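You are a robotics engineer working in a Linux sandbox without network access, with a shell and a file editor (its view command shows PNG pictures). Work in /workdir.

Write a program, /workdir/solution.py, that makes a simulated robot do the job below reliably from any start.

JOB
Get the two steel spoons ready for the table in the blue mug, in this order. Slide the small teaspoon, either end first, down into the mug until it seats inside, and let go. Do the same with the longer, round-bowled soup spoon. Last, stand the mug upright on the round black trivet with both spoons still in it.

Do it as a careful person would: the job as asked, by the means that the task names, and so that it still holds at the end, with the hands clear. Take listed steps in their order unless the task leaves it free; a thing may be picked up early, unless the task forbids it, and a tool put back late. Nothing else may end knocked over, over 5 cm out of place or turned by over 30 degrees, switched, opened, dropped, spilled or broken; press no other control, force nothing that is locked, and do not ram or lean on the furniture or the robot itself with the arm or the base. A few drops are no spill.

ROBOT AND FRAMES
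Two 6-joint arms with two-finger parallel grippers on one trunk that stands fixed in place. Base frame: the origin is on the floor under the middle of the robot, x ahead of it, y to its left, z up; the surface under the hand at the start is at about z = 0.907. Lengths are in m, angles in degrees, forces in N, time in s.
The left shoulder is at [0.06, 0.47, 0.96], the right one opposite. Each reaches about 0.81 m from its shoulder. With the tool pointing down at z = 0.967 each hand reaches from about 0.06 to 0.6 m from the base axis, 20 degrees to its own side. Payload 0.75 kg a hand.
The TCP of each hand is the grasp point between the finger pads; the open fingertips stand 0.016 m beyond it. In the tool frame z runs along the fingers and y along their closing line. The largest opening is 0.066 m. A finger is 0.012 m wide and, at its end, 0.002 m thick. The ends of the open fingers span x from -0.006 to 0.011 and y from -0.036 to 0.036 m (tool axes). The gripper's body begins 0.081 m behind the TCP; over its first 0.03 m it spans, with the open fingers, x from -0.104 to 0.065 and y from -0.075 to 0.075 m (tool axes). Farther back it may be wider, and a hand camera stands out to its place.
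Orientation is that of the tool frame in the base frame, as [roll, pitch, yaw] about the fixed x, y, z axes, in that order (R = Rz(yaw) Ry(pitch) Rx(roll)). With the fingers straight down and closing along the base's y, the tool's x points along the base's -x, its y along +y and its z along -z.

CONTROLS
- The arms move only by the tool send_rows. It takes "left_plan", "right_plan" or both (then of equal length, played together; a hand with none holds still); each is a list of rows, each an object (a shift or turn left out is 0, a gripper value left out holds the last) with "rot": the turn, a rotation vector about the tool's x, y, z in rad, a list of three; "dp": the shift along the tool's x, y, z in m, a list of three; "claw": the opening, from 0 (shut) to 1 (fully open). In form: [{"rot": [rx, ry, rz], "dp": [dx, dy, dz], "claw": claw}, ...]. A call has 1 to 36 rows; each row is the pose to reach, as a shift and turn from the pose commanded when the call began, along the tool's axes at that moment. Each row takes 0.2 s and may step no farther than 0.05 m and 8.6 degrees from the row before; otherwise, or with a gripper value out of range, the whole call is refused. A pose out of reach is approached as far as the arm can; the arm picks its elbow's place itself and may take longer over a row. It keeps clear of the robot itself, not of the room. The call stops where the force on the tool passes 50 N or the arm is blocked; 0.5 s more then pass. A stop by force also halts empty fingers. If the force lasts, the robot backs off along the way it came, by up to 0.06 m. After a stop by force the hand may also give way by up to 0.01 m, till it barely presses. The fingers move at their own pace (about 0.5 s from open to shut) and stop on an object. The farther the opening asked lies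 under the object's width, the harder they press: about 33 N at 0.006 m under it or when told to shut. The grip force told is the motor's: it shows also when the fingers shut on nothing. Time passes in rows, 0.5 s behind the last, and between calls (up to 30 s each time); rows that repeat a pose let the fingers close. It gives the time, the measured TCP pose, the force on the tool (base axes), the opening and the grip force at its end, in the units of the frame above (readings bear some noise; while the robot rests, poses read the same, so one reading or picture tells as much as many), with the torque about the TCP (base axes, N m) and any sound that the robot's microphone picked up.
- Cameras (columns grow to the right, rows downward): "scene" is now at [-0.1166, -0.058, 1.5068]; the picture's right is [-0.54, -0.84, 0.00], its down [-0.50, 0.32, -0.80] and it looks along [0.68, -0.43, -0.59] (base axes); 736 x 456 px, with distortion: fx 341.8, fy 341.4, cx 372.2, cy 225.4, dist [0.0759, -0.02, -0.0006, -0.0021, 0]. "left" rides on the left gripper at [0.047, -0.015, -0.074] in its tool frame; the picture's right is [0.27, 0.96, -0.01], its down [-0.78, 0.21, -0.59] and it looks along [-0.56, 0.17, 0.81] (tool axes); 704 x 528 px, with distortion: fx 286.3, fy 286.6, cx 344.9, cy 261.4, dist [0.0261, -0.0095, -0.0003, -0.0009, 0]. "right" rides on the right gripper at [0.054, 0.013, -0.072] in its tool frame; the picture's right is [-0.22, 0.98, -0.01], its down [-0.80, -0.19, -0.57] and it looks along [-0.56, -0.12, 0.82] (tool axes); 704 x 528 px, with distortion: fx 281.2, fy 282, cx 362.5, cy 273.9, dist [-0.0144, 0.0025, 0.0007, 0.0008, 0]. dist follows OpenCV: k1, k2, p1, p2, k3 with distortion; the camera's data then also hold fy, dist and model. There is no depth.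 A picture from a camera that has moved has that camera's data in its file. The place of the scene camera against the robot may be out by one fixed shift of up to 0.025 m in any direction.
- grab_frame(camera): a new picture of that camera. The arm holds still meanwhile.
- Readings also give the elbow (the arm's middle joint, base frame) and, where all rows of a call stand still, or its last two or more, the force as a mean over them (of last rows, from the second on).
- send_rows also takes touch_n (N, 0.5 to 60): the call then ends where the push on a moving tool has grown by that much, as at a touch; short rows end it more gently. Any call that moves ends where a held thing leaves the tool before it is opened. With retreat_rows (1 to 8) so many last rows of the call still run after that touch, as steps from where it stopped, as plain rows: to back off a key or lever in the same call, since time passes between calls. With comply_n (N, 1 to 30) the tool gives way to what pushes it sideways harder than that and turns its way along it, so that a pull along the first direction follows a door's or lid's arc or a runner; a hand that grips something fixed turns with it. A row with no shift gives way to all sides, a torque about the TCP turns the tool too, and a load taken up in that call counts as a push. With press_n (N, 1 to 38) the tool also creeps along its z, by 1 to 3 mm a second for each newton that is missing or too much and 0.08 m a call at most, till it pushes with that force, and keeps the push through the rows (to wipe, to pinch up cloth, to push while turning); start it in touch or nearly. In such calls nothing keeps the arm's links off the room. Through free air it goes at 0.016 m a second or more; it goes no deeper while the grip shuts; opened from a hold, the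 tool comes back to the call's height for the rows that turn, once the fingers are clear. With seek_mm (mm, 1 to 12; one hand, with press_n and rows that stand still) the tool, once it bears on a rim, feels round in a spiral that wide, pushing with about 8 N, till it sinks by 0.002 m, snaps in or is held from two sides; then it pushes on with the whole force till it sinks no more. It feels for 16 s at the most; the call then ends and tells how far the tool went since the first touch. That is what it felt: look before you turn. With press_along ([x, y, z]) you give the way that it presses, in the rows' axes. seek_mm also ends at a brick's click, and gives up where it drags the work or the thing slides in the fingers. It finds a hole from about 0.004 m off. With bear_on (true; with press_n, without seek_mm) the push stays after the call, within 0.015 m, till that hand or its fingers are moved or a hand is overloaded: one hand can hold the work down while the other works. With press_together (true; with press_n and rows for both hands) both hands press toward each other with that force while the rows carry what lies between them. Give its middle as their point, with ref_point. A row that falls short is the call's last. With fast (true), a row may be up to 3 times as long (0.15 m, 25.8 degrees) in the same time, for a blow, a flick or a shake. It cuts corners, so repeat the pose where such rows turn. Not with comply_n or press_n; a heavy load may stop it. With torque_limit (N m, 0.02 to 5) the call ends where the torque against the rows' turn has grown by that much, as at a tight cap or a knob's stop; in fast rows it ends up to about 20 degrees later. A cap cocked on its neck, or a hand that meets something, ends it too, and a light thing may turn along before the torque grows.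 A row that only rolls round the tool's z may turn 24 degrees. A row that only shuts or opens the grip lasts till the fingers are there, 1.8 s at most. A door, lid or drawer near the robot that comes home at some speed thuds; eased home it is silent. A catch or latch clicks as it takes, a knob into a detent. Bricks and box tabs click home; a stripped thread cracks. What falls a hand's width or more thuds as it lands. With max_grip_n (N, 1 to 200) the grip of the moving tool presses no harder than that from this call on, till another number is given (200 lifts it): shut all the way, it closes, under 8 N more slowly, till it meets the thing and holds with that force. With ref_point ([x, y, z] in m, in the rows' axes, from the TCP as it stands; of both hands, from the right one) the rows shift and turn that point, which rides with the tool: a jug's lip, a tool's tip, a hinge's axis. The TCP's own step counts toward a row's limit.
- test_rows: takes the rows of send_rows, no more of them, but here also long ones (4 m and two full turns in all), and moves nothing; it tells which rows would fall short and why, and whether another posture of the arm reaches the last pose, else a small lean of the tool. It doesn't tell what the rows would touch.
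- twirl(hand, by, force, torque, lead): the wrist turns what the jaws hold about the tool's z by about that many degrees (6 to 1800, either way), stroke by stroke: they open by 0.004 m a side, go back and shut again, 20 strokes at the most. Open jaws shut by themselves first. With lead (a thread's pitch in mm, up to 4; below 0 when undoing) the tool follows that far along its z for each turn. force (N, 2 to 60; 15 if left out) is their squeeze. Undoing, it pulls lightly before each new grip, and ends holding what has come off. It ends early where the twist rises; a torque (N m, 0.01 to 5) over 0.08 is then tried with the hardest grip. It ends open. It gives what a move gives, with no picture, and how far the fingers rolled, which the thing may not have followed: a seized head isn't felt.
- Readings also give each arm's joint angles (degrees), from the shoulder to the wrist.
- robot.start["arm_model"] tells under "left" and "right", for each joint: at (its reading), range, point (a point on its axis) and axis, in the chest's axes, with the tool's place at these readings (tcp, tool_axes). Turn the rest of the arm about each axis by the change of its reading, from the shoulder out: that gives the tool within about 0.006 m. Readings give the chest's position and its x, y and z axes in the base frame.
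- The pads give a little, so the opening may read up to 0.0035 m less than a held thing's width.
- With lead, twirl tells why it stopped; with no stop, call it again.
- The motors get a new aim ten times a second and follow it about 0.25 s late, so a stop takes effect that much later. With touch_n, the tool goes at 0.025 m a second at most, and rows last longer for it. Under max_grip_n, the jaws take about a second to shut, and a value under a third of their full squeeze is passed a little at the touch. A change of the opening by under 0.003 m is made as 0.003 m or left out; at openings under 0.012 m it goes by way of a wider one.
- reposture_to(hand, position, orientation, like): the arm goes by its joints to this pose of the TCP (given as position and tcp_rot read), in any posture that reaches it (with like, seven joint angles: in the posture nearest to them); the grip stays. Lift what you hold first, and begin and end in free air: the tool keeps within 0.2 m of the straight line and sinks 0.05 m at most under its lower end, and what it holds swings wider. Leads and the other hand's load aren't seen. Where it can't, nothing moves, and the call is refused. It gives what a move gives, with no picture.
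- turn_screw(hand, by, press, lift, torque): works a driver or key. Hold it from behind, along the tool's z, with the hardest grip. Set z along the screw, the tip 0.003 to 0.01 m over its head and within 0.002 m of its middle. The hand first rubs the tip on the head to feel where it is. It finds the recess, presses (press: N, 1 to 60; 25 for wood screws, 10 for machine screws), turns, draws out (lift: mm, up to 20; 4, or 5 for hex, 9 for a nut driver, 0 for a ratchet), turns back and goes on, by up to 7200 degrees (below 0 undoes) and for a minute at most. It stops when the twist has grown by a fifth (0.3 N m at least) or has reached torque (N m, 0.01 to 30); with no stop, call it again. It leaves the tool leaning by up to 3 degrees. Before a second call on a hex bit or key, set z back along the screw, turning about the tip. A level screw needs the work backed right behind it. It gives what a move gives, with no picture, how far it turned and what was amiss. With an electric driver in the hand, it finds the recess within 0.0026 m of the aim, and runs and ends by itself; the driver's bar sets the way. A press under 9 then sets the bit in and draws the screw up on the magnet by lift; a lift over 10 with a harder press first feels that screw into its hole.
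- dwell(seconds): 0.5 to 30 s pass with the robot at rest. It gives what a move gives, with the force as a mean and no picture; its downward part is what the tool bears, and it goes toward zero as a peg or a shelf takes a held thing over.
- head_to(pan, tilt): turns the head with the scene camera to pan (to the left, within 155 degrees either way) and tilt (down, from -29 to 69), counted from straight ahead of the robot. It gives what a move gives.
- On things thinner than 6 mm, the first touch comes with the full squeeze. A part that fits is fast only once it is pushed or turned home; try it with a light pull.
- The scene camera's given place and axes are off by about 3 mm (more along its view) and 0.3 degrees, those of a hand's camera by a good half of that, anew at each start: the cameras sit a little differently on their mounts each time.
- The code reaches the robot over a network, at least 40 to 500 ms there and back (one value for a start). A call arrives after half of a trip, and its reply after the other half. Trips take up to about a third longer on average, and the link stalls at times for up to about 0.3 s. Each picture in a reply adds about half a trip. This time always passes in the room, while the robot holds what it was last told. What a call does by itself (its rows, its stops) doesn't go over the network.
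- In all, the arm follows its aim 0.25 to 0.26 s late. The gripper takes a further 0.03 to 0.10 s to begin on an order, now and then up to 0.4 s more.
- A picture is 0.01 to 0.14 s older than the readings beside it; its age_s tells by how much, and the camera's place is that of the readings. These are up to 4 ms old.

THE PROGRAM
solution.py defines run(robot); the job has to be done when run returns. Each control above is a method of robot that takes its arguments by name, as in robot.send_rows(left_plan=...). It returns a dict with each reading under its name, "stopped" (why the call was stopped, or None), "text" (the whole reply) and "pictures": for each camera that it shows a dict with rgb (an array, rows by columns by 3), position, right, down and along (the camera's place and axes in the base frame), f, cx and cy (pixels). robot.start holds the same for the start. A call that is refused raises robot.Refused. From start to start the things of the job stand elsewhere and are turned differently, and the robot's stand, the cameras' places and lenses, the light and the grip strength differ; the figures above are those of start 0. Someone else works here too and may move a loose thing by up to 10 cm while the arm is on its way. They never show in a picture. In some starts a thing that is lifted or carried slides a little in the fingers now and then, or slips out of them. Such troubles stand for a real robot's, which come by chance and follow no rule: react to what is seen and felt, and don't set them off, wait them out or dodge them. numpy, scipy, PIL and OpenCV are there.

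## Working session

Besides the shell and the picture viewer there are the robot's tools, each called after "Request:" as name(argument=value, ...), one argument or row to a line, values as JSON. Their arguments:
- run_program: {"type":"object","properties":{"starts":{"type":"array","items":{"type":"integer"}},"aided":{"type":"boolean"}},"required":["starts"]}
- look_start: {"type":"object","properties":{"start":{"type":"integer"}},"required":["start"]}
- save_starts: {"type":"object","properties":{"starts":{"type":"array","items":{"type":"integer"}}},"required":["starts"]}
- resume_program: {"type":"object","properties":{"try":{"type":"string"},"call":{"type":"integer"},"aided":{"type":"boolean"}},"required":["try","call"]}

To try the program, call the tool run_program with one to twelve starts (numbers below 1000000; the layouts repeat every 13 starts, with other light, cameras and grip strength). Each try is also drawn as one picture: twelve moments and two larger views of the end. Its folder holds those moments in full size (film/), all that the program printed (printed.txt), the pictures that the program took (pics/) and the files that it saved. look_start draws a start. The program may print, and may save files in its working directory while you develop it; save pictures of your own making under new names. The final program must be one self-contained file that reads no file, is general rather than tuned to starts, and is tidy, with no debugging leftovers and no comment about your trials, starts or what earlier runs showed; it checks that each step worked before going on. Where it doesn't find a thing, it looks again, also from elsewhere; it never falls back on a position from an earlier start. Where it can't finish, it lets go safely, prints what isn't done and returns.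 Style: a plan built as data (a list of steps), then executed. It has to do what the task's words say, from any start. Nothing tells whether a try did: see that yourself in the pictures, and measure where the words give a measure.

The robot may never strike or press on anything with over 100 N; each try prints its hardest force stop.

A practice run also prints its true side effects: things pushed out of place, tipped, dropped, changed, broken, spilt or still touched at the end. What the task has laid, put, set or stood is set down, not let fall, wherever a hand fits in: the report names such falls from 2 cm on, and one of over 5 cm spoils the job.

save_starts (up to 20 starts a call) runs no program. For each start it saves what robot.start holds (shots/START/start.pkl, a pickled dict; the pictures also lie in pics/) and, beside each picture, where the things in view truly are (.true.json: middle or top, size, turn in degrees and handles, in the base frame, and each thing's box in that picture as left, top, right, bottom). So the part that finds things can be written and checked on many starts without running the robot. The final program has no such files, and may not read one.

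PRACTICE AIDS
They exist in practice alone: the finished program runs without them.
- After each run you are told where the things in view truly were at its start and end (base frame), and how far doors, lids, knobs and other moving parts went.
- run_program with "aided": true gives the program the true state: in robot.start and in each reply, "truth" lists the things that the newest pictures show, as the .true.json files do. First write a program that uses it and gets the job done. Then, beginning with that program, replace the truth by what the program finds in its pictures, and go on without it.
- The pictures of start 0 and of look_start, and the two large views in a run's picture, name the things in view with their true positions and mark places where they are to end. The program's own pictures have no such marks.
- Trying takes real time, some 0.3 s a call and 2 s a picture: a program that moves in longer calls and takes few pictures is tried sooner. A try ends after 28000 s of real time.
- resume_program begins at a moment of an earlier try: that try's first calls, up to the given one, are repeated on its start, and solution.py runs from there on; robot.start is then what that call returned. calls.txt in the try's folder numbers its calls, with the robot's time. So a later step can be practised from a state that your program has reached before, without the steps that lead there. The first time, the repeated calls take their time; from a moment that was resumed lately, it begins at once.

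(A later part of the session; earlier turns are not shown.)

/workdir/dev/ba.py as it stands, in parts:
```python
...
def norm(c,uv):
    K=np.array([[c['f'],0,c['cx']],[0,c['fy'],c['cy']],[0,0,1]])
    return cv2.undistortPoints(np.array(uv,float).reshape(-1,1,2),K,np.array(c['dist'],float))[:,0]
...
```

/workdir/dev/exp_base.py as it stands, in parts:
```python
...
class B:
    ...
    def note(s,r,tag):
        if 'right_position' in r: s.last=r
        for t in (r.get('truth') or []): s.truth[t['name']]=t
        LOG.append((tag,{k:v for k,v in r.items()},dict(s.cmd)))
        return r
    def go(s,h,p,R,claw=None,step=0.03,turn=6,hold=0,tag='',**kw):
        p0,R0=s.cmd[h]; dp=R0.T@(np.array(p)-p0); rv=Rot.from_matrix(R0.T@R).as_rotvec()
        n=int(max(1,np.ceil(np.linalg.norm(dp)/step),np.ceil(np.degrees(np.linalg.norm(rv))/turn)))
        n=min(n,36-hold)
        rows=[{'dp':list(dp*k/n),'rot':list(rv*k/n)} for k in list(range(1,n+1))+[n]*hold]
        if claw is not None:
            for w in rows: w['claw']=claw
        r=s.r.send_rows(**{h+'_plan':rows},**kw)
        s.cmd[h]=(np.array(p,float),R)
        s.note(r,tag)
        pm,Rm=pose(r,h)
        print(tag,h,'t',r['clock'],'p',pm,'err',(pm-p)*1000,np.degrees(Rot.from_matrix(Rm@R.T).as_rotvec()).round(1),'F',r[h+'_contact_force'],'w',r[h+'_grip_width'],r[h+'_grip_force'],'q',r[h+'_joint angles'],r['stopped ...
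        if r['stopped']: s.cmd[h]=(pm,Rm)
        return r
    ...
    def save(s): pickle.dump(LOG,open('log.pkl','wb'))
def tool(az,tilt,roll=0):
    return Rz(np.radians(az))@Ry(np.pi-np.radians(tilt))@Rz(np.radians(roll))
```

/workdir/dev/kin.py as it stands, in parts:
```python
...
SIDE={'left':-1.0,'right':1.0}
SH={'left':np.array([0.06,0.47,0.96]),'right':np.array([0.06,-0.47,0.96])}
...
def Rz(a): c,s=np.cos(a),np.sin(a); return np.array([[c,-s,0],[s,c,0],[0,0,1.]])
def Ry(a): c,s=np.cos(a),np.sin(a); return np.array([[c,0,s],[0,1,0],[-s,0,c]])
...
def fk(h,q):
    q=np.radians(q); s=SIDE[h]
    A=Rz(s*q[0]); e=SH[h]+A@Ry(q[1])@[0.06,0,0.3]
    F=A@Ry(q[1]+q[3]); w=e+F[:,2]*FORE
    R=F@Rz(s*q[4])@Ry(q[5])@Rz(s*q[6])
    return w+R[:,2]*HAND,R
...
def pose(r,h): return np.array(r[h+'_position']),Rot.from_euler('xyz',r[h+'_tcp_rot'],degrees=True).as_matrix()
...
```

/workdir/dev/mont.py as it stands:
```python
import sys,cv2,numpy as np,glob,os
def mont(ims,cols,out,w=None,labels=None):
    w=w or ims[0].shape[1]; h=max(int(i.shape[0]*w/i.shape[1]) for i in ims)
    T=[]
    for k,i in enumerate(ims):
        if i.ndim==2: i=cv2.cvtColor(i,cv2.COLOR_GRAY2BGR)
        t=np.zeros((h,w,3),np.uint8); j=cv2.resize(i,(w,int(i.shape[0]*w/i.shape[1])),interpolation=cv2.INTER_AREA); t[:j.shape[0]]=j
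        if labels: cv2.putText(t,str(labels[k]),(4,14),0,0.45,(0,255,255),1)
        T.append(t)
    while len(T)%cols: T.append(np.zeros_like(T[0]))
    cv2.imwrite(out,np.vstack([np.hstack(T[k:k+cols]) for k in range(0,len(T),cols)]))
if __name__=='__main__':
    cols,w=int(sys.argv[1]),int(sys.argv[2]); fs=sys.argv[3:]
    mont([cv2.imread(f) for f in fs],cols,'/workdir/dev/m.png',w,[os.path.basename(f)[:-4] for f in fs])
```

```bash
cd /workdir && ls runs/006_start2/pics/*.png; python3 -c "
import cv2,glob,numpy as np,pickle
f=sorted(glob.glob('runs/006_start2/pics/*left.png'))[-1]
a=cv2.imread(f)[::-1,::-1]; a=(255*(a/255.)**0.6).astype(np.uint8)
b=cv2.imread('runs/003_start4/pics/031_left.png')[250:420,210:420][::-1,::-1]; b=cv2.resize(b,(652,528),interpolation=cv2.INTER_CUBIC); b=(255*(b/255.)**0.6).astype(np.uint8)
cv2.imwrite('dev/m.png',np.hstack([a,b]))
L=pickle.load(open('runs/006_start2/log.pkl','rb'))
for tag,r,c in L[4:16]: print(tag,r['right_position'],r['right_grip_width'],[(t['centre'],t['handles'],t['tilt'],t['foot_top_z']) for t in r['truth'] if t['name']=='soup spoon'])
"
```

```text
runs/006_start2/pics/000_left.png
runs/006_start2/pics/000_right.png
runs/006_start2/pics/000_scene.png
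runs/006_start2/pics/070_left.png
touch [0.4064, -0.2964, 0.9267] 0.0396 [([0.401, -0.292, 0.92], [[0.415, -0.313, 0.92]], 0, [0.911, 0.93])]
 [0.4047, -0.2973, 0.9269] 0.0056 [([0.4, -0.292, 0.921], [[0.413, -0.314, 0.92]], 0, [0.911, 0.93])]
 [0.4022, -0.2983, 0.9646] 0.0056 [([0.397, -0.293, 0.959], [[0.41, -0.315, 0.958]], 2, [0.949, 0.969])]
dwell [0.4022, -0.2983, 0.9648] 0.0056 [([0.397, -0.293, 0.959], [[0.41, -0.315, 0.959]], 1, [0.948, 0.969])]
 [0.4059, -0.2963, 0.935] 0.0056 [([0.402, -0.291, 0.929], [[0.414, -0.313, 0.929]], 2, [0.918, 0.94])]
 [0.4058, -0.2961, 0.9345] 0.0396 [([0.401, -0.293, 0.92], [[0.414, -0.315, 0.92]], 0, [0.911, 0.93])]
 [0.4026, -0.2975, 0.9542] 0.0396 [([0.401, -0.293, 0.92], [[0.414, -0.315, 0.92]], 0, [0.911, 0.93])]
 [0.4088, -0.3083, 0.9541] 0.0396 [([0.401, -0.293, 0.92], [[0.414, -0.315, 0.92]], 0, [0.911, 0.93])]
touch [0.4066, -0.3101, 0.9365] 0.0396 [([0.401, -0.293, 0.92], [[0.414, -0.315, 0.92]], 0, [0.911, 0.93])]
 [0.4075, -0.31, 0.9391] 0.0 [([0.401, -0.291, 0.921], [[0.415, -0.313, 0.92]], 13, [0.905, 0.936])]
 [0.4069, -0.311, 0.976] 0.0 [([0.401, -0.291, 0.921], [[0.415, -0.313, 0.92]], 13, [0.905, 0.936])]
dwell [0.4069, -0.311, 0.9763] 0.0 [([0.401, -0.291, 0.921], [[0.415, -0.313, 0.92]], 13, [0.905, 0.936])]
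```

View /workdir/dev/m.png

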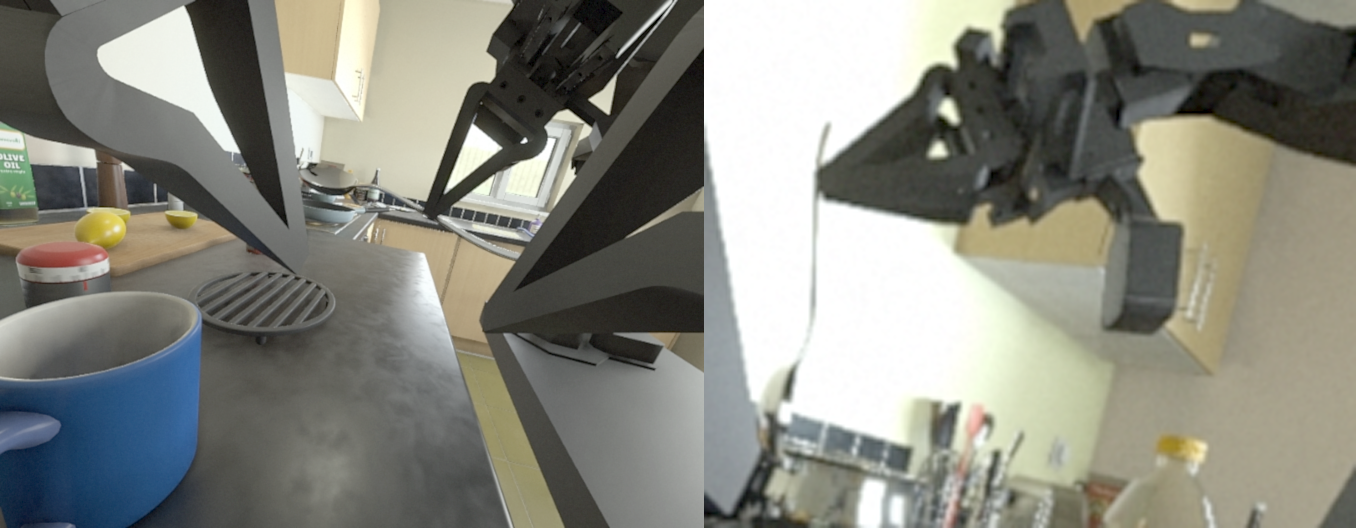

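```bash
cd /workdir && cat > dev/fit2.py <<'EOF'
import sys; sys.path.insert(0,'/workdir/dev')
from kin import *
import pickle
from scipy.optimize import least_squares
np.set_printoptions(precision=1,suppress=True,linewidth=200)
def grav(h,q):
    def U(q):
        qq=np.radians(q); A=Rz(SIDE[h]*qq[0]); e=SH[h]+A@Ry(qq[1])@[0.06,0,0.3]; p,R=fk(h,q); w=p-0.2*R[:,2]
        return 9.81*(0.8*(SH[h]*0.3+e*0.7)[2]+0.8*(e+w)[2]/2+0.75*(w+0.075*R[:,2]-0.01*R[:,0])[2])
    return np.array([(U(q+np.eye(7)[j]*0.01)-U(q))/np.radians(0.01) for j in range(7)])
J=[0,1,3,4,5,6]
for st in (4,7,2):
    D=[d for d in pickle.load(open(f'runs/004_start{st}/ba.pkl','rb')) if d[5]>20]
    G=[grav('right',d[0]) for d in D]
    for mode in range(4):
        def res(x):
            o=[]
            for (q,p,R,pb,Rb,n),g in zip(D,G):
                dq=np.zeros(7)
                if mode>=1: dq[J]=x[6:12]
                if mode>=2: dq[J]+=x[12:18]*g[J]
                if mode>=3: dq[J]+=x[18:24]*np.tanh(g[J]/0.03)
                p0,R0=fk('right',q); p1,R1=fk('right',q+dq); pt=p+p1-p0; Rt=R1@R0.T@R
                Rg=Rot.from_rotvec(np.radians(x[3:6])).as_matrix(); c=np.array([0.4,-0.2,1.2])
                o+=[*((pt-(c+(1+x[24]/100)*Rg@(pb-c)+x[:3]/1000))*1000/5),*np.degrees(Rot.from_matrix(Rt.T@Rg@Rb).as_rotvec())]
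            return np.r_[o,x[6:]*0.05]
        f=least_squares(res,np.zeros(25),loss='cauchy',f_scale=0.4); e=f.fun[:-19].reshape(-1,6)*[5,5,5,1,1,1]
        print(st,len(D),mode,'p80',np.percentile(abs(e),80,axis=0).round(2).tolist(),*f.x[:24].reshape(-1,6)[1:mode+1])
EOF
python3 dev/fit2.py
```

```text
4 20 0 p80 [2.24, 1.38, 7.61, 1.13, 0.61, 0.75]
4 20 1 p80 [1.81, 1.21, 2.25, 0.18, 0.3, 0.17] [ 0.4 -1.8  0.  -0.5  1.4 -2.7]
4 20 2 p80 [1.51, 1.18, 2.3, 0.17, 0.3, 0.16] [ 0.6 -1.3  0.2 -0.5  1.3 -2.7] [ 0.   0.1  0.1 -0.3  0.4  1.6]
4 20 3 p80 [1.45, 1.25, 2.26, 0.16, 0.29, 0.17] [ 0.6 -0.6  0.2 -0.4  0.1 -2.7] [-0.   0.1  0.1 -1.2  0.5 -0. ] [-0.   0.6 -0.2  0.1 -1.2  0.1]
7 21 0 p80 [2.92, 2.08, 5.11, 0.92, 0.82, 0.22]
7 21 1 p80 [2.08, 1.71, 1.99, 0.14, 0.27, 0.1] [-0.5 -1.8  0.   0.1  0.8 -4.8]
7 21 2 p80 [1.96, 1.82, 1.81, 0.13, 0.21, 0.09] [-0.8 -2.2 -0.8  0.1  0.7 -4.6] [ 0.  -0.  -0.2  1.3 -0.  -0.1]
7 21 3 p80 [1.92, 1.83, 1.8, 0.12, 0.21, 0.08] [-0.8 -1.1 -0.4  0.1  0.4 -4.6] [-0.  -0.  -0.2  1.1 -0.  -0.7] [-0.   1.1  0.4  0.  -0.4  0. ]
2 21 0 p80 [3.08, 4.76, 3.14, 0.64, 0.33, 0.25]
2 21 1 p80 [0.84, 0.91, 1.3, 0.15, 0.23, 0.08] [ 0.1 -0.3  0.1  2.7 -0.   1.9]
2 21 2 p80 [0.85, 0.92, 1.42, 0.16, 0.21, 0.08] [ 0.1 -0.7 -0.3  2.7  0.   1.9] [ 0.  -0.  -0.1  0.7  0.1 -1.1]
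2 21 3 p80 [0.84, 0.92, 1.42, 0.17, 0.22, 0.09] [ 0.1 -0.4 -0.2  2.7  0.   1.9] [ 0.  -0.  -0.1  0.6  0.1  0.4] [ 0.   0.4  0.2  0.  -0.  -0.1]
```

```bash
cd /workdir && python3 -c "
import pickle,numpy as np
for st,n in((4,'trivet'),(7,'soup spoon'),(2,'trivet')):
  L=pickle.load(open(f'runs/004_start{st}/log.pkl','rb')); prev=None; pp=None
  for tag,r,c in L:
    t=[t['centre'] for t in r['truth'] if t['name']==n]
    if t and t!=prev: print(st,tag,r.get('clock'),pp,r.get('right_position'),t); prev=t
    pp=r.get('right_position',pp)
"
cat > dev/exp5.py <<'EOF'
def run(robot):
    b=B(robot); h='right'
    def rep(tag):
        t=b.truth['mug']; p,R=pose(b.last,h)
        print(tag,(R.T@(t['centre']-p)*1000).round(),'tilt',t['tilt'],'yaw',t['yaw'],'foot',t['foot_top_z'][0],'w',b.last[h+'_grip_width'],b.last[h+'_grip_force'],(b.last['stopped'] or '')[30:60],end=' | ')
    def fine(p,R,**kw):
        b.go(h,p,R,**kw); pm,Rm=pose(b.last,h); b.go(h,p+(p-pm),R)
    try:
        b.go('left',[0.3,0.47,1.2],tool(0,0))
        for kind,t,dep in(('rim',30,0.02),('rim',45,0.015),('rim',45,0.025),('rim',55,0.012),('rim',55,0.02),('rim',65,0.015)):
            for k,z in enumerate((0.12,0.05)):
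                m=b.truth['mug']; y=np.radians(m['yaw']); u=np.array([np.cos(y),np.sin(y),0]); L,W,H=m['size']; c=np.array(m['centre'])-u*(L-W)/2; c[2]=m['foot_top_z'][1]
                az=np.arctan2(c[1]+0.47,c[0]-0.06); a=np.array([np.cos(az),np.sin(az),0]); v=np.array([-a[1],a[0],0])
                s=-np.sign(v@u); R=tool(np.degrees(az),t)
                tip=c+s*v*(W/2-0.003)+a*dep*np.tan(np.radians(t))*0.65-[0,0,dep]; g=tip-0.016*R[:,2]
                fine(g+[0,0,z],R,claw=0.5)
            fine(g,R,step=0.01)
            p,Rm=b.cmd[h]; print('\n==',kind,t,dep,end=' ')
            b.go(h,p,Rm,claw=0,hold=3); rep('shut')
            b.go(h,p+[0,0,0.06],Rm,step=0.01); 
            b.note(robot.dwell(seconds=4),'dwell'); rep('wait'); print(((pose(b.last,h)[0]-b.cmd[h][0])*1000).round(),end='')
            b.go(h,p+[0,0,0.002],Rm,step=0.008)
            b.go(h,p+[0,0,0.002],Rm,claw=0.5)
            b.go(h,p+[0,0,0.06],Rm)
    finally:
        b.save()
EOF
cat dev/kin.py dev/exp_base.py dev/exp5.py | sed 's/^        print(tag,h/        if 0: print(tag,h/' > solution.py
```

```text
4 start 0.0 None [0.3036, -0.2886, 1.1926] [[0.545, -0.342, 0.917]]
4  45.5 [0.5294, -0.2228, 0.9385] [0.4295, -0.2687, 0.941] [[0.526, -0.368, 0.917]]
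7 start 0.0 None [0.3002, -0.47, 1.1571] [[0.43, -0.272, 0.926]]
7  45.6 [0.4356, -0.2659, 0.9485] [0.4413, -0.1972, 1.0316] [[0.426, -0.271, 0.926]]
2 start 0.0 None [0.2998, -0.4703, 1.157] [[0.584, -0.141, 0.92]]
2  57.7 [0.5362, -0.2387, 0.997] [0.535, -0.2215, 0.9478] [[0.584, -0.14, 0.92]]
2 pic right  None [0.535, -0.2215, 0.9478] None [[0.584, -0.139, 0.92]]
```

Request:
run_program(
  starts=[8,18],
  aided=true,
)

```text
start 8: the program ran to its end; ended at 120 s after 73 calls; force stops 0; side effects: the hand isn't clear of mug; picture: runs/007_start8/film.png
truly, at the start (base frame, m): teaspoon middle [0.551, 0.129, 0.917], turned 83.0 degrees; mug middle [0.406, 0.001, 0.959], turned -112.0 degrees; soup spoon middle [0.346, -0.188, 0.919], turned 73.0 degrees; trivet middle [0.597, -0.179, 0.919], turned -79.0 degrees
truly, at the end (base frame, m): teaspoon middle [0.551, 0.129, 0.917], turned 83.0 degrees; mug middle [0.467, -0.007, 0.959], turned 0.0 degrees; soup spoon middle [0.346, -0.188, 0.919], turned 73.0 degrees; trivet middle [0.597, -0.179, 0.919], turned -79.0 degrees; tumbler middle [0.716, 0.209, 0.958], turned -86.0 degrees; dial middle [0.766, -0.062, 0.96], turned to 0.0 degrees (shut 0.0, open 355.0); kitchen timer middle [0.766, -0.062, 0.928], turned -26.0 degrees
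truly, parts that move: dial turns from 0 (shut) to 355 (open) degrees: 0 at the start, 0 to 0 on the way, 0 at the end

== rim 30 0.02 shut [ 48. -95.  14.] tilt 0 yaw -111.0 foot 0.91 w 0.0 21.8  | wait [ 86. -95.  81.] tilt 0 yaw -111.0 foot 0.91 w 0.0 22.1  | [-1. -1. -5.]
== rim 45 0.015 shut [ 42. -33.  18.] tilt 2 yaw -113.0 foot 0.909 w 0.0085 27.8  | wait [ 36. -39.  27.] tilt 6 yaw -105.0 foot 0.931 w 0.0059 28.2  | [ -1.   0. -25.]
== rim 45 0.025 shut [ 39. -36.  13.] tilt 1 yaw -87.0 foot 0.909 w 0.0113 27.6  | wait [ 29. -45.  25.] tilt 9 yaw -74.0 foot 0.927 w 0.0074 27.8  | [ -0.  -0. -24.]
== rim 55 0.012 shut [ 40. -41.  25.] tilt 4 yaw -56.0 foot 0.908 w 0.0079 27.9  | wait [ 37. -44.  32.] tilt 3 yaw -51.0 foot 0.923 w 0.0068 27.9  | [  0.  -0. -33.]
== rim 55 0.02 shut [ 38. -39.  23.] tilt 3 yaw -37.0 foot 0.909 w 0.0113 28.0  | wait [ 28. -43.  38.] tilt 7 yaw -24.0 foot 0.915 w 0.0068 28.2  | [ -0.  -0. -31.]
== rim 65 0.015 shut [ 47. -42.  18.] tilt 11 yaw -9.0 foot 0.905 w 0.0 21.8  | wait [ 48. -62.  31.] tilt 0 yaw -1.0 foot 0.91 w 0.0 21.6  | [ -1.   1. -23.]

start 18: the program ran to its end; ended at 121 s after 73 calls; force stops 0; side effects: mug is still touched; picture: runs/007_start18/film.png
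truly, at the start (base frame, m): teaspoon middle [0.658, 0.042, 0.917], turned 80.0 degrees; mug middle [0.478, -0.062, 0.956], turned 179.0 degrees; soup spoon middle [0.391, -0.286, 0.919], turned 145.0 degrees; trivet middle [0.644, -0.231, 0.918], turned 67.0 degrees
truly, at the end (base frame, m): teaspoon middle [0.658, 0.042, 0.917], turned 80.0 degrees; mug middle [0.422, -0.008, 0.956], turned -176.0 degrees; soup spoon middle [0.391, -0.286, 0.919], turned 145.0 degrees; trivet middle [0.644, -0.231, 0.918], turned 67.0 degrees; dial middle [0.792, -0.137, 0.961], turned to 0.0 degrees (shut 0.0, open 355.0); kitchen timer middle [0.792, -0.137, 0.928], turned -66.0 degrees; top drawer unit drawer middle [0.529, -0.415, 0.778], slid to 0.0 (shut 0.0, open 0.504)
truly, parts that move: dial turns from 0 (shut) to 355 (open) degrees: 0 at the start, 0 to 0 on the way, 0 at the end; top drawer unit drawer slides from 0 (shut) to 504 (open) mm: 0 at the start, 0 to 0 on the way, 0 at the end

== rim 30 0.02 shut [27. 55. 22.] tilt 2 yaw 180.0 foot 0.909 w 0.006 27.1  | wait [26. 54. 22.] tilt 2 yaw 179.0 foot 0.98 w 0.006 26.6  | [ -1.  -1. -11.]
== rim 45 0.015 shut [43. 57. 16.] tilt 2 yaw -171.0 foot 0.909 w 0.0079 26.7  | wait [42. 55. 19.] tilt 3 yaw -171.0 foot 0.94 w 0.0079 26.9  | [ -0.  -2. -22.]
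== rim 45 0.025 shut [44. 53. 11.] tilt 0 yaw -168.0 foot 0.909 w 0.0102 26.5  | wait [43. 53. 14.] tilt 3 yaw -170.0 foot 0.933 w 0.0095 27.0  | [  0.  -1. -21.]
== rim 55 0.012 shut [52. 56.  9.] tilt 2 yaw -163.0 foot 0.908 w 0.0091 27.3  | wait [51. 55. 12.] tilt 3 yaw -165.0 foot 0.925 w 0.0089 27.3  | [  1.  -1. -30.]
== rim 55 0.02 shut [54. 56.  7.] tilt 0 yaw -165.0 foot 0.909 w 0.01 26.9  | wait [52. 55. 11.] tilt 4 yaw -167.0 foot 0.912 w 0.0092 26.8  | [ -0.  -2. -28.]
== rim 65 0.015 shut [68. 61. -0.] tilt 1 yaw -169.0 foot 0.909 w 0.0069 26.7  | wait [63. 63. 10.] tilt 2 yaw -176.0 foot 0.909 w 0.0052 27.3  | [ -1.  -1. -12.]
```

```bash
cd /workdir && python3 -c "
import pickle,numpy as np
L=pickle.load(open(f'runs/007_start8/log.pkl','rb'))
for tag,r,c in L[:9]: print(r['clock'],r['right_position'],[(t['centre'],t['yaw']) for t in r['truth'] if t['name']=='mug'])
L=pickle.load(open(f'runs/004_start4/log.pkl','rb'))
import sys; sys.path.insert(0,'dev')
from kin import *
for tag,r,c in L[20:40]:
    if 'clock' in r: p,R=pose(r,'right'); print(((p-c['right'][0])*1000).round(),np.degrees(Rot.from_matrix(R.T@c['right'][1]).as_rotvec()).round(1),r['text'].split('head pan')[1][22:])
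"
```

```text
0.0 [0.2505, -0.1461, 1.1947] [([0.406, 0.001, 0.959], -112.0)]
0.8 [0.2505, -0.1461, 1.1947] [([0.406, 0.001, 0.959], -112.0)]
3.6 [0.3822, 0.0369, 1.1225] [([0.406, 0.001, 0.959], -112.0)]
4.5 [0.3846, 0.0383, 1.1207] [([0.406, 0.001, 0.959], -112.0)]
5.8 [0.3858, 0.0407, 1.0315] [([0.439, -0.048, 0.959], -111.0)]
6.6 [0.384, 0.0375, 1.0465] [([0.439, -0.048, 0.959], -111.0)]
8.8 [0.3849, 0.0391, 0.9865] [([0.439, -0.048, 0.959], -111.0)]
9.6 [0.3836, 0.0367, 0.9904] [([0.439, -0.048, 0.959], -111.0)]
11.2 [0.3833, 0.0366, 0.9937] [([0.439, -0.048, 0.959], -111.0)]
[ 2.  2. -6.] [-0.9 -0.3  0.6] 
[ 2.  1. -6.] [-0.7  0.6  0. ] 
[ 2.  2. -6.] [-0.5  0.8  0.1] 
[ 1. -2. -0.] [-0.1  0.2 -0.3] 
[  3.   2. -11.] [-0.5  1.5 -0.3] 
[105.  70. -43.] [-14.2  -9.2 -17.7] 
[107.  51. -48.] [  7.7 -18.9 -13.8] 
[108.  57. -66.] [ 23.2 -10.2  -5. ] 
[ 97.  95. -71.] [24.   6.  -5.6] 
[ 91.  98. -64.] [14.  20.8 -4.6] 
```

Request:
save_starts(
  starts=[20,21,22,23,24,25],
)

```text
shots/20: start.pkl, pics/000_scene.true.json, pics/000_right.true.json, pics/000_left.true.json
shots/21: start.pkl, pics/000_scene.true.json, pics/000_right.true.json, pics/000_left.true.json
shots/22: start.pkl, pics/000_scene.true.json, pics/000_right.true.json, pics/000_left.true.json
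shots/23: start.pkl, pics/000_scene.true.json, pics/000_right.true.json, pics/000_left.true.json
shots/24: start.pkl, pics/000_scene.true.json, pics/000_right.true.json, pics/000_left.true.json
shots/25: start.pkl, pics/000_scene.true.json, pics/000_right.true.json, pics/000_left.true.json
```

```bash
mkdir -p /workdir/src && cd /workdir && df -h . | tail -1 && cat > src/00_head.py <<'EOF'
"""Put the teaspoon, then the soup spoon, into the blue mug and stand the mug on the trivet.

Lengths are in metres and angles in radians; places are in the base frame unless a name says otherwise.
"""
from dataclasses import dataclass, field, replace
from itertools import combinations

import cv2
import numpy as np
from scipy import ndimage
from scipy.optimize import least_squares, minimize
from scipy.spatial.transform import Rotation

DEG = np.pi / 180
UP = np.array([0.0, 0.0, 1.0])


class Trouble(Exception):
    """A step did not work; the message says what was seen or felt."""


EOF
cat > src/10_kin.py <<'EOF'
# ---------------------------------------------------------------------------------------------- geometry

SIDE = {"left": 1.0, "right": -1.0}
UPPER_ARM, ELBOW_SET = np.hypot(0.06, 0.3), np.arctan2(0.06, 0.3)
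FOREARM, HAND, FINGERTIP = 0.3, 0.2, 0.016
FULL_OPENING = 0.066
JOINT_MIN = np.array([-100, -95, 24, -165, 10, -170]) * DEG
JOINT_MAX = np.array([100, 67, 160, 165, 123, 170]) * DEG


def turn(axis, angle):
    """Rotation matrices about the x, y or z axis, for one angle or an array of them."""
    angle = np.asarray(angle, float)
    k = "xyz".index(axis)
    i, j = (k + 1) % 3, (k + 2) % 3
    matrix = np.zeros(angle.shape + (3, 3))
    matrix[..., k, k] = 1
    matrix[..., i, i] = matrix[..., j, j] = np.cos(angle)
    matrix[..., j, i] = np.sin(angle)
    matrix[..., i, j] = -np.sin(angle)
    return matrix


def inverse(rot):
    return np.swapaxes(rot, -1, -2)


def rotated(rot, vector):
    return (rot @ np.asarray(vector, float)[..., None])[..., 0]


def length(vector):
    return np.linalg.norm(vector, axis=-1)


def unit(vector):
    return vector / np.maximum(length(vector), 1e-9)[..., None]


def heading(angle):
    """The level unit vector at this angle from the x axis."""
    return np.stack([np.cos(angle), np.sin(angle), np.zeros(np.shape(angle))], axis=-1)


def bearing(vector):
    return np.arctan2(vector[..., 1], vector[..., 0])


def wrapped(angle):
    return (angle + np.pi) % (2 * np.pi) - np.pi


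def angle_between(rot_a, rot_b):
    return np.arccos(np.clip(((rot_a * rot_b).sum(axis=(-1, -2)) - 1) / 2, -1, 1))


def at_height(point, z):
    return np.array([point[0], point[1], z])


def every_mix(*choices):
    """All combinations of the choices, as one flat array for each."""
    return [grid.ravel() for grid in np.meshgrid(*choices, indexing="ij")]


def tool_axes(azimuth, tilt, roll=0.0):
    """The tool pointing `tilt` away from straight down, toward `azimuth`, rolled about its own z."""
    return turn("z", azimuth) @ turn("y", np.pi - tilt) @ turn("z", roll)


def shoulder(hand):
    return np.array([0.06, 0.47 * SIDE[hand], 0.96])


def elbow(hand, joints):
    return shoulder(hand) + UPPER_ARM * (turn("z", joints[..., 0]) @ turn("y", joints[..., 1] + ELBOW_SET))[..., 2]


def forward(hand, joints):
    """TCP place and tool axes for six joint angles."""
    forearm = turn("z", joints[..., 0]) @ turn("y", joints[..., 1] + joints[..., 2])
    rot = forearm @ turn("z", joints[..., 3]) @ turn("y", joints[..., 4]) @ turn("z", joints[..., 5])
    return elbow(hand, joints) + FOREARM * forearm[..., 2] + HAND * rot[..., 2], rot


def backward(hand, place, rot):
    """Joint angles for a pose, elbow up and wrist bent down. Out of reach, the elbow comes out straight."""
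    wrist = place - HAND * rot[..., 2] - shoulder(hand)
    span = np.clip(length(wrist), 0.05, UPPER_ARM + FOREARM - 1e-6)
    lean = np.arctan2(length(wrist[..., :2]), wrist[..., 2])
    upper = lean - np.arccos((UPPER_ARM**2 + span**2 - FOREARM**2) / (2 * UPPER_ARM * span)) - ELBOW_SET
    lower = lean + np.arccos((FOREARM**2 + span**2 - UPPER_ARM**2) / (2 * FOREARM * span))
    rest = inverse(turn("z", bearing(wrist)) @ turn("y", lower)) @ rot
    return np.stack([bearing(wrist), upper, lower - upper, bearing(rest[..., 2]),
                     np.arccos(np.clip(rest[..., 2, 2], -1, 1)), np.arctan2(rest[..., 2, 1], -rest[..., 2, 0])], axis=-1)


EOF
cat > src/20_arm.py <<'EOF'
# ---------------------------------------------------------------------------------------------- moving an arm

class Link:
    """The robot together with its newest readings."""

    def __init__(self, robot):
        self.robot = robot
        self.readings = dict(robot.start)

    def call(self, control, **arguments):
        reply = getattr(self.robot, control)(**arguments)
        self.readings.update(reply)
        return reply


class Arm:
    """One arm, moved by true poses: the readings are corrected by the joints' offsets."""

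    def __init__(self, link, hand):
        self.link, self.hand = link, hand
        self.offsets = np.zeros(6)
        self.commanded_rot = self.read_pose()[1]

    def read_pose(self):
        readings = self.link.readings
        rot = Rotation.from_euler("xyz", readings[self.hand + "_tcp_rot"], degrees=True).as_matrix()
        return np.array(readings[self.hand + "_position"], float), rot

    @property
    def joints(self):
        return backward(self.hand, *self.read_pose()) + self.offsets

    @property
    def pose(self):
        return forward(self.hand, self.joints)

    @property
    def opening(self):
        return self.link.readings[self.hand + "_grip_width"]

    def send(self, rows, **options):
        return self.link.call("send_rows", **{self.hand + "_plan": rows}, **options)["stopped"]

    def follow(self, path, speed=0.15):
        """Follow a dense path of joint angles, easing in and out. The arm's present sag is kept made up for."""
        places, rots = forward(self.hand, path - self.offsets)
        effort = np.maximum(length(np.diff(places, axis=0)) / (0.2 * speed),
                            angle_between(rots[:-1], rots[1:]) / min(7.5 * DEG, speed))
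        effort = np.r_[0, np.cumsum(effort + 1e-9)]
        count = int(np.ceil(1.5 * effort[-1]))
        share = np.arange(1, count + 1) / count
        marks = effort[-1] * share**2 * (3 - 2 * share)
        stations = np.stack([np.interp(marks, effort, joint) for joint in path.T], axis=-1)
        place, sag = places[0], self.commanded_rot @ rots[0].T
        places, rots = forward(self.hand, stations - self.offsets)
        for part in np.array_split(np.arange(count), int(np.ceil(count / 36))):
            axes = self.commanded_rot
            shifts = (places[part] - place) @ axes
            turns = Rotation.from_matrix(axes.T @ sag @ rots[part]).as_rotvec()
            stopped = self.send([{"dp": dp.tolist(), "rot": rv.tolist()} for dp, rv in zip(shifts, turns)])
            place, self.commanded_rot = places[part[-1]], sag @ rots[part[-1]]
            if stopped or angle_between(self.commanded_rot, self.read_pose()[1]) > 12 * DEG:
                self.commanded_rot = self.read_pose()[1]
            if stopped:
                raise Trouble(stopped)

    def slide(self, place, rot=None, speed=0.08):
        """Go to a pose along a straight line."""
        here, axes = self.pose
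        swing = Rotation.from_matrix(np.eye(3) if rot is None else rot @ axes.T).as_rotvec()
        share = np.linspace(0, 1, 21)[:, None]
        rots = Rotation.from_rotvec(share * swing).as_matrix() @ axes
        self.follow(backward(self.hand, here + share * (place - here), rots), speed)

    def settle(self, place, rot, within=0.002, speed=0.08, tries=5):
        """Go to a pose and correct what the soft joints leave over."""
        for _ in range(tries):
            here, axes = self.pose
            if length(here - place) < within and angle_between(axes, rot) < within / 0.15:
                return
            self.slide(place, rot, speed)

    def set_jaws(self, opening):
        self.send([{"claw": float(min(opening / FULL_OPENING, 1.0))}] * 3)


EOF
cat > dev/rec.py <<'EOF'


# ---- development recorder
import pickle as _pk, traceback as _tb, time as _time
_real_run = run
class _Rec:
    def __init__(s, robot):
        s._r = robot; s.start = robot.start; s.Refused = robot.Refused; s.log = []; s.truth = {}
        s._note('start', {}, robot.start)
    def _note(s, name, kw, r):
        d = {k: v for k, v in r.items() if k not in ('pictures', 'text')}
        d['pictures'] = {c: {k: v for k, v in p.items() if k != 'rgb'} for c, p in r.get('pictures', {}).items()}
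        d['tail'] = r.get('text', '').split('head pan')[-1][22:]
        for t in r.get('truth') or []: s.truth[t['name']] = t
        if 'truth' in d: d['truth'] = [t for t in d['truth'] if t['name'] in ('mug', 'trivet', 'teaspoon', 'soup spoon')]
        where = '/'.join(f.name for f in _tb.extract_stack() if f.filename == _real_run.__code__.co_filename and f.name not in ('run', 'call', 'f', '_note', 'send'))
        s.log.append((name, kw, d, where))
    def __getattr__(s, name):
        def f(**kw):
            r = getattr(s._r, name)(**kw); s._note(name, kw, r); return r
        return f
_REC = None
_NOTES = []
def note(*a):
    _NOTES.append((len(_REC.log), a))
def run(robot):
    global _REC
    np.set_printoptions(precision=4, suppress=True, linewidth=200)
    _REC = _Rec(robot)
    try:
        _real_run(_REC)
    finally:
        _pk.dump(_REC.log, open('log.pkl', 'wb'))
        with open('notes.txt', 'w') as f:
            for n, a in _NOTES: print(n - 1, *a, file=f)
EOF
cat > dev/lib.py <<'EOF'
import sys,glob,pickle,os,json,types
sys.path.insert(0,'/workdir/dev')
import numpy as np, cv2
from mont import mont
np.set_printoptions(precision=3,suppress=True,linewidth=200)
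def load_src():
    m=types.ModuleType('sol'); sys.modules['sol']=m
    src=''.join(open(f).read() for f in sorted(glob.glob('/workdir/src/*.py')))
    open('/tmp/sol_all.py','w').write(src)
    exec(compile(src,'/tmp/sol_all.py','exec'),m.__dict__); return m
S=load_src()
def load(run):
    """log entries (name,kw,reply,where,readings); pictures get 'file'"""
    L=pickle.load(open(run+'/log.pkl','rb')); files={c:sorted(glob.glob(f'{run}/pics/*_{c}.png'),key=lambda f:int(os.path.basename(f).split('_')[0])) for c in('left','right','scene')}
    out=[]; rd={}
    for name,kw,r,where in L:
        for c,p in r['pictures'].items(): p['file']=files[c].pop(0) if files[c] else None
        rd={**rd,**r}; out.append((name,kw,r,where,rd))
    return out
def pic(p): return {**p,'rgb':cv2.imread(p['file'])[...,::-1].copy()}
class FakeLink:
    def __init__(s,rd): s.readings=rd
def truth0(st):
    T={t['name']:t for t in json.load(open(f'/workdir/shots/{st%13}/pics/000_scene.true.json'))['things']}
    return T
def mugc(t):
    y=np.radians(t['yaw']); L,W,H=t['size']; c=np.array(t['centre'])-np.array([np.cos(y),np.sin(y),0])*(L-W)/2; c[2]=t['foot_top_z'][0]; return c
def startno(run): return int(run.rstrip('/').split('start')[-1].split('_')[0])
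EOF
cat > dev/exp6.py <<'EOF'
CLEAR_VIEW = 18*DEG
def looking(hand, swing, reach, height, target, aside, roll):
    wrist = shoulder(hand) + reach*heading(swing) + height*UP
    line = target - wrist
    rot = tool_axes(bearing(line)+aside, np.arccos(-unit(line)[2]), roll) @ turn('y', 8*DEG)
    return backward(hand, wrist + HAND*rot[:,2], rot)
SURVEY=[(-35,0.22,0.47,20,0),(-35,0.28,0.45,0,70),(0,0.12,0.50,-25,20),(35,0.2,0.48,0,70),(35,0.28,0.45,-20,0),(30,0.2,0.47,0,-70),(0,0.3,0.46,25,-10),(-25,0.18,0.48,0,-70)]
def run(robot):
    link=Link(robot); arms={h:Arm(link,h) for h in SIDE}
    def goq(a,q): a.follow(np.linspace(a.joints,q,40),0.2)
    def park(a):
        s=SIDE[a.hand]; goq(a,looking(a.hand,-15*DEG*s,0.15,0.47,np.array([0.55,0.1*s,0.91]),0,0))
    for a in arms.values(): park(a)
    m=np.array(robot.truth['mug']['centre']); T=np.array([0.68,m[1]-0.1,0.93])
    link.call('head_to',pan=float(np.degrees(np.arctan2(m[1]-0.05,0.62))),tilt=42)
    link.call('grab_frame',camera='scene')
    for h,a in arms.items():
        s=-SIDE[h]
        for sw,re,he,asd,ro in SURVEY:
            q=looking(h,bearing(T-shoulder(h))+s*sw*DEG,re,he,T,s*asd*DEG,s*ro*DEG)
            goq(a,q); link.call('dwell',seconds=0.5); link.call('grab_frame',camera=h)
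            note(h,np.degrees(q).round(),np.degrees(a.joints-q).round(1),a.pose[0])
        park(a); link.call('dwell',seconds=0.5); link.call('grab_frame',camera=h)
    link.call('grab_frame',camera='scene')
EOF
cat src/*.py dev/exp6.py dev/rec.py > solution.py; rm -f runs/004*/log.pkl
```

```text
/dev/vda        252G  1.8G   80G   3% /
```

Request:
run_program(
  starts=[1],
  aided=true,
)

```text
start 1: the program ran to its end; ended at 86 s after 59 calls; force stops 0; side effects: none; picture: runs/009_start1/film.png
truly, at the start (base frame, m): teaspoon middle [0.444, 0.388, 0.919], turned 97.0 degrees; mug middle [0.535, 0.14, 0.961], turned -1.0 degrees; soup spoon middle [0.371, -0.03, 0.921], turned 178.0 degrees; trivet middle [0.577, -0.192, 0.921], turned -26.0 degrees; juice glass middle [0.645, -0.452, 0.95], turned -78.0 degrees; lid middle [0.701, 0.204, 1.006], turned 58.0 degrees
truly, at the end (base frame, m): teaspoon middle [0.444, 0.388, 0.919], turned 97.0 degrees; mug middle [0.535, 0.14, 0.961], turned -1.0 degrees; soup spoon middle [0.371, -0.03, 0.921], turned 178.0 degrees; trivet middle [0.577, -0.192, 0.921], turned -26.0 degrees; salt shaker middle [0.409, 0.614, 0.957], turned 100.0 degrees
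```

```bash
cd /workdir && tail -8 runs/009_start1/notes.txt; python3 dev/mont.py 5 300 $(ls runs/009_start1/pics/*.png | tail -20)
```

```text
34 right [  4. -17.  73.  40. 100. -51.] [-0.5 -0.8 -0.3  0.4  0.2 -0.5] [ 0.3201 -0.3238  1.2913]
37 right [ 4. -8. 69. 41. 90. 27.] [-0.   0.1 -0.  -0.   0.4  0. ] [ 0.4018 -0.3121  1.2776]
40 right [ 39. -29.  75. -15.  91.  38.] [ 0.3  0.8 -0.4 -0.  -0.2  0.3] [ 0.2897 -0.345   1.3169]
43 right [ 74. -19.  73. -26.  83. 104.] [ 1.2 -0.8  0.9 -1.5  0.3  0.6] [ 0.2284 -0.1851  1.3104]
46 right [ 74.  -8.  69. -41.  99.  57.] [ 0.3  0.1  0.   0.  -0.2  0.5] [ 0.2706 -0.1891  1.2636]
49 right [ 69. -20.  76. -35.  87. -38.] [-0.1  1.3 -0.8  0.1  0.3 -0.4] [ 0.2752 -0.2237  1.2975]
52 right [ 39.  -3.  61.  14.  86. -31.] [-1.1 -1.   0.8  1.   0.  -0.8] [ 0.348  -0.1774  1.265 ]
55 right [ 14. -23.  76.  17.  80. -94.] [-0.3  1.3 -1.   0.4  0.4  0.4] [ 0.3624 -0.3343  1.3081]
```

View /workdir/dev/m.png

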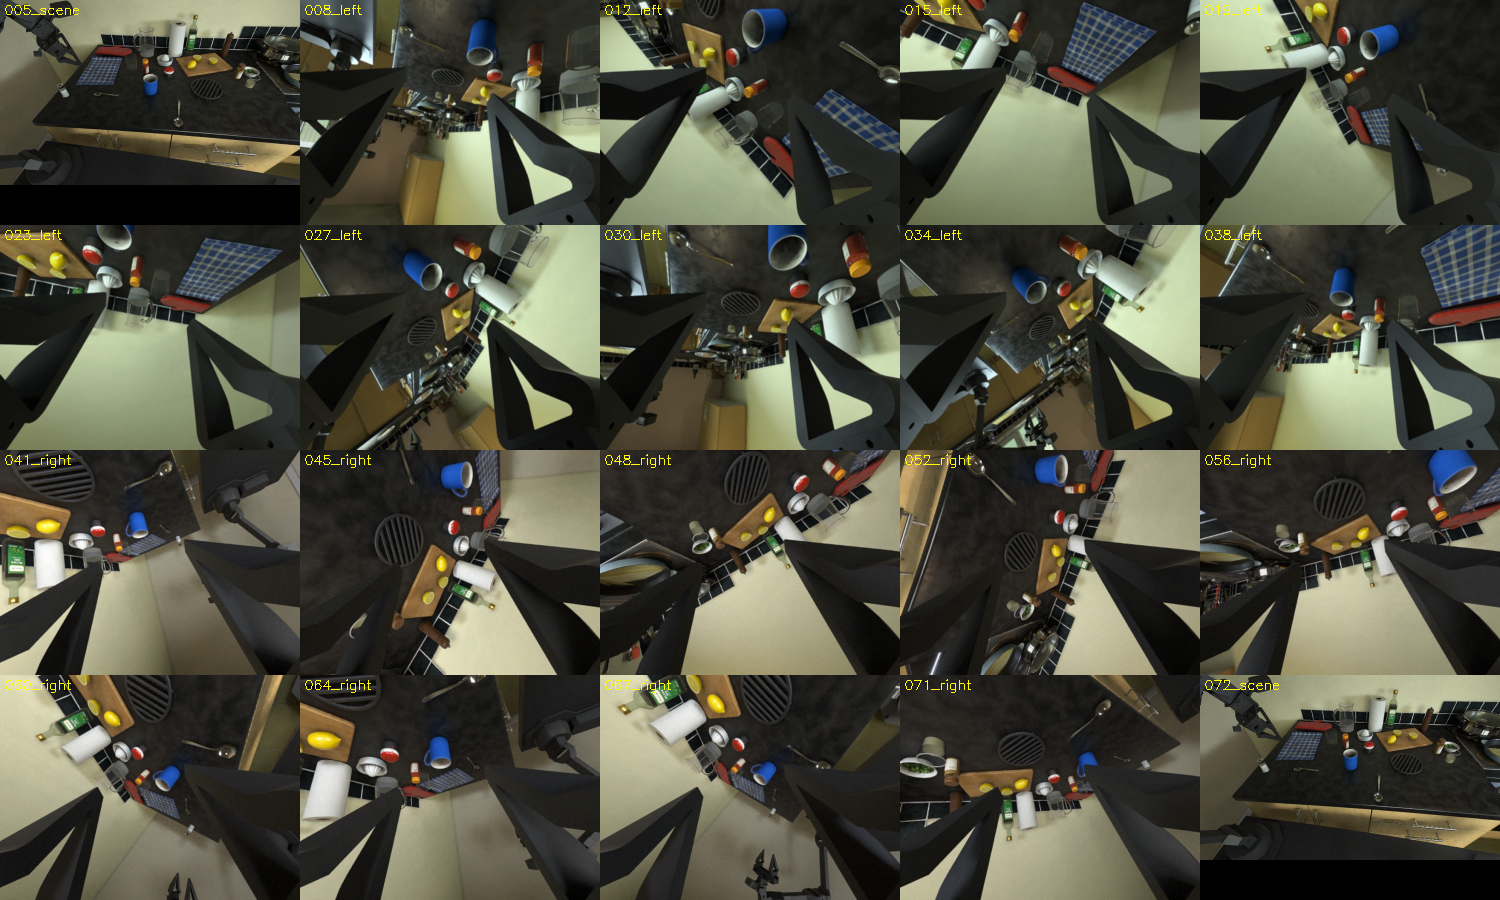

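```bash
cd /workdir && sed -i "s/turn('y', 8\*DEG)/turn('y', 14*DEG)/" dev/exp6.py && cat src/*.py dev/exp6.py dev/rec.py > solution.py
```

```text
(no output)
```

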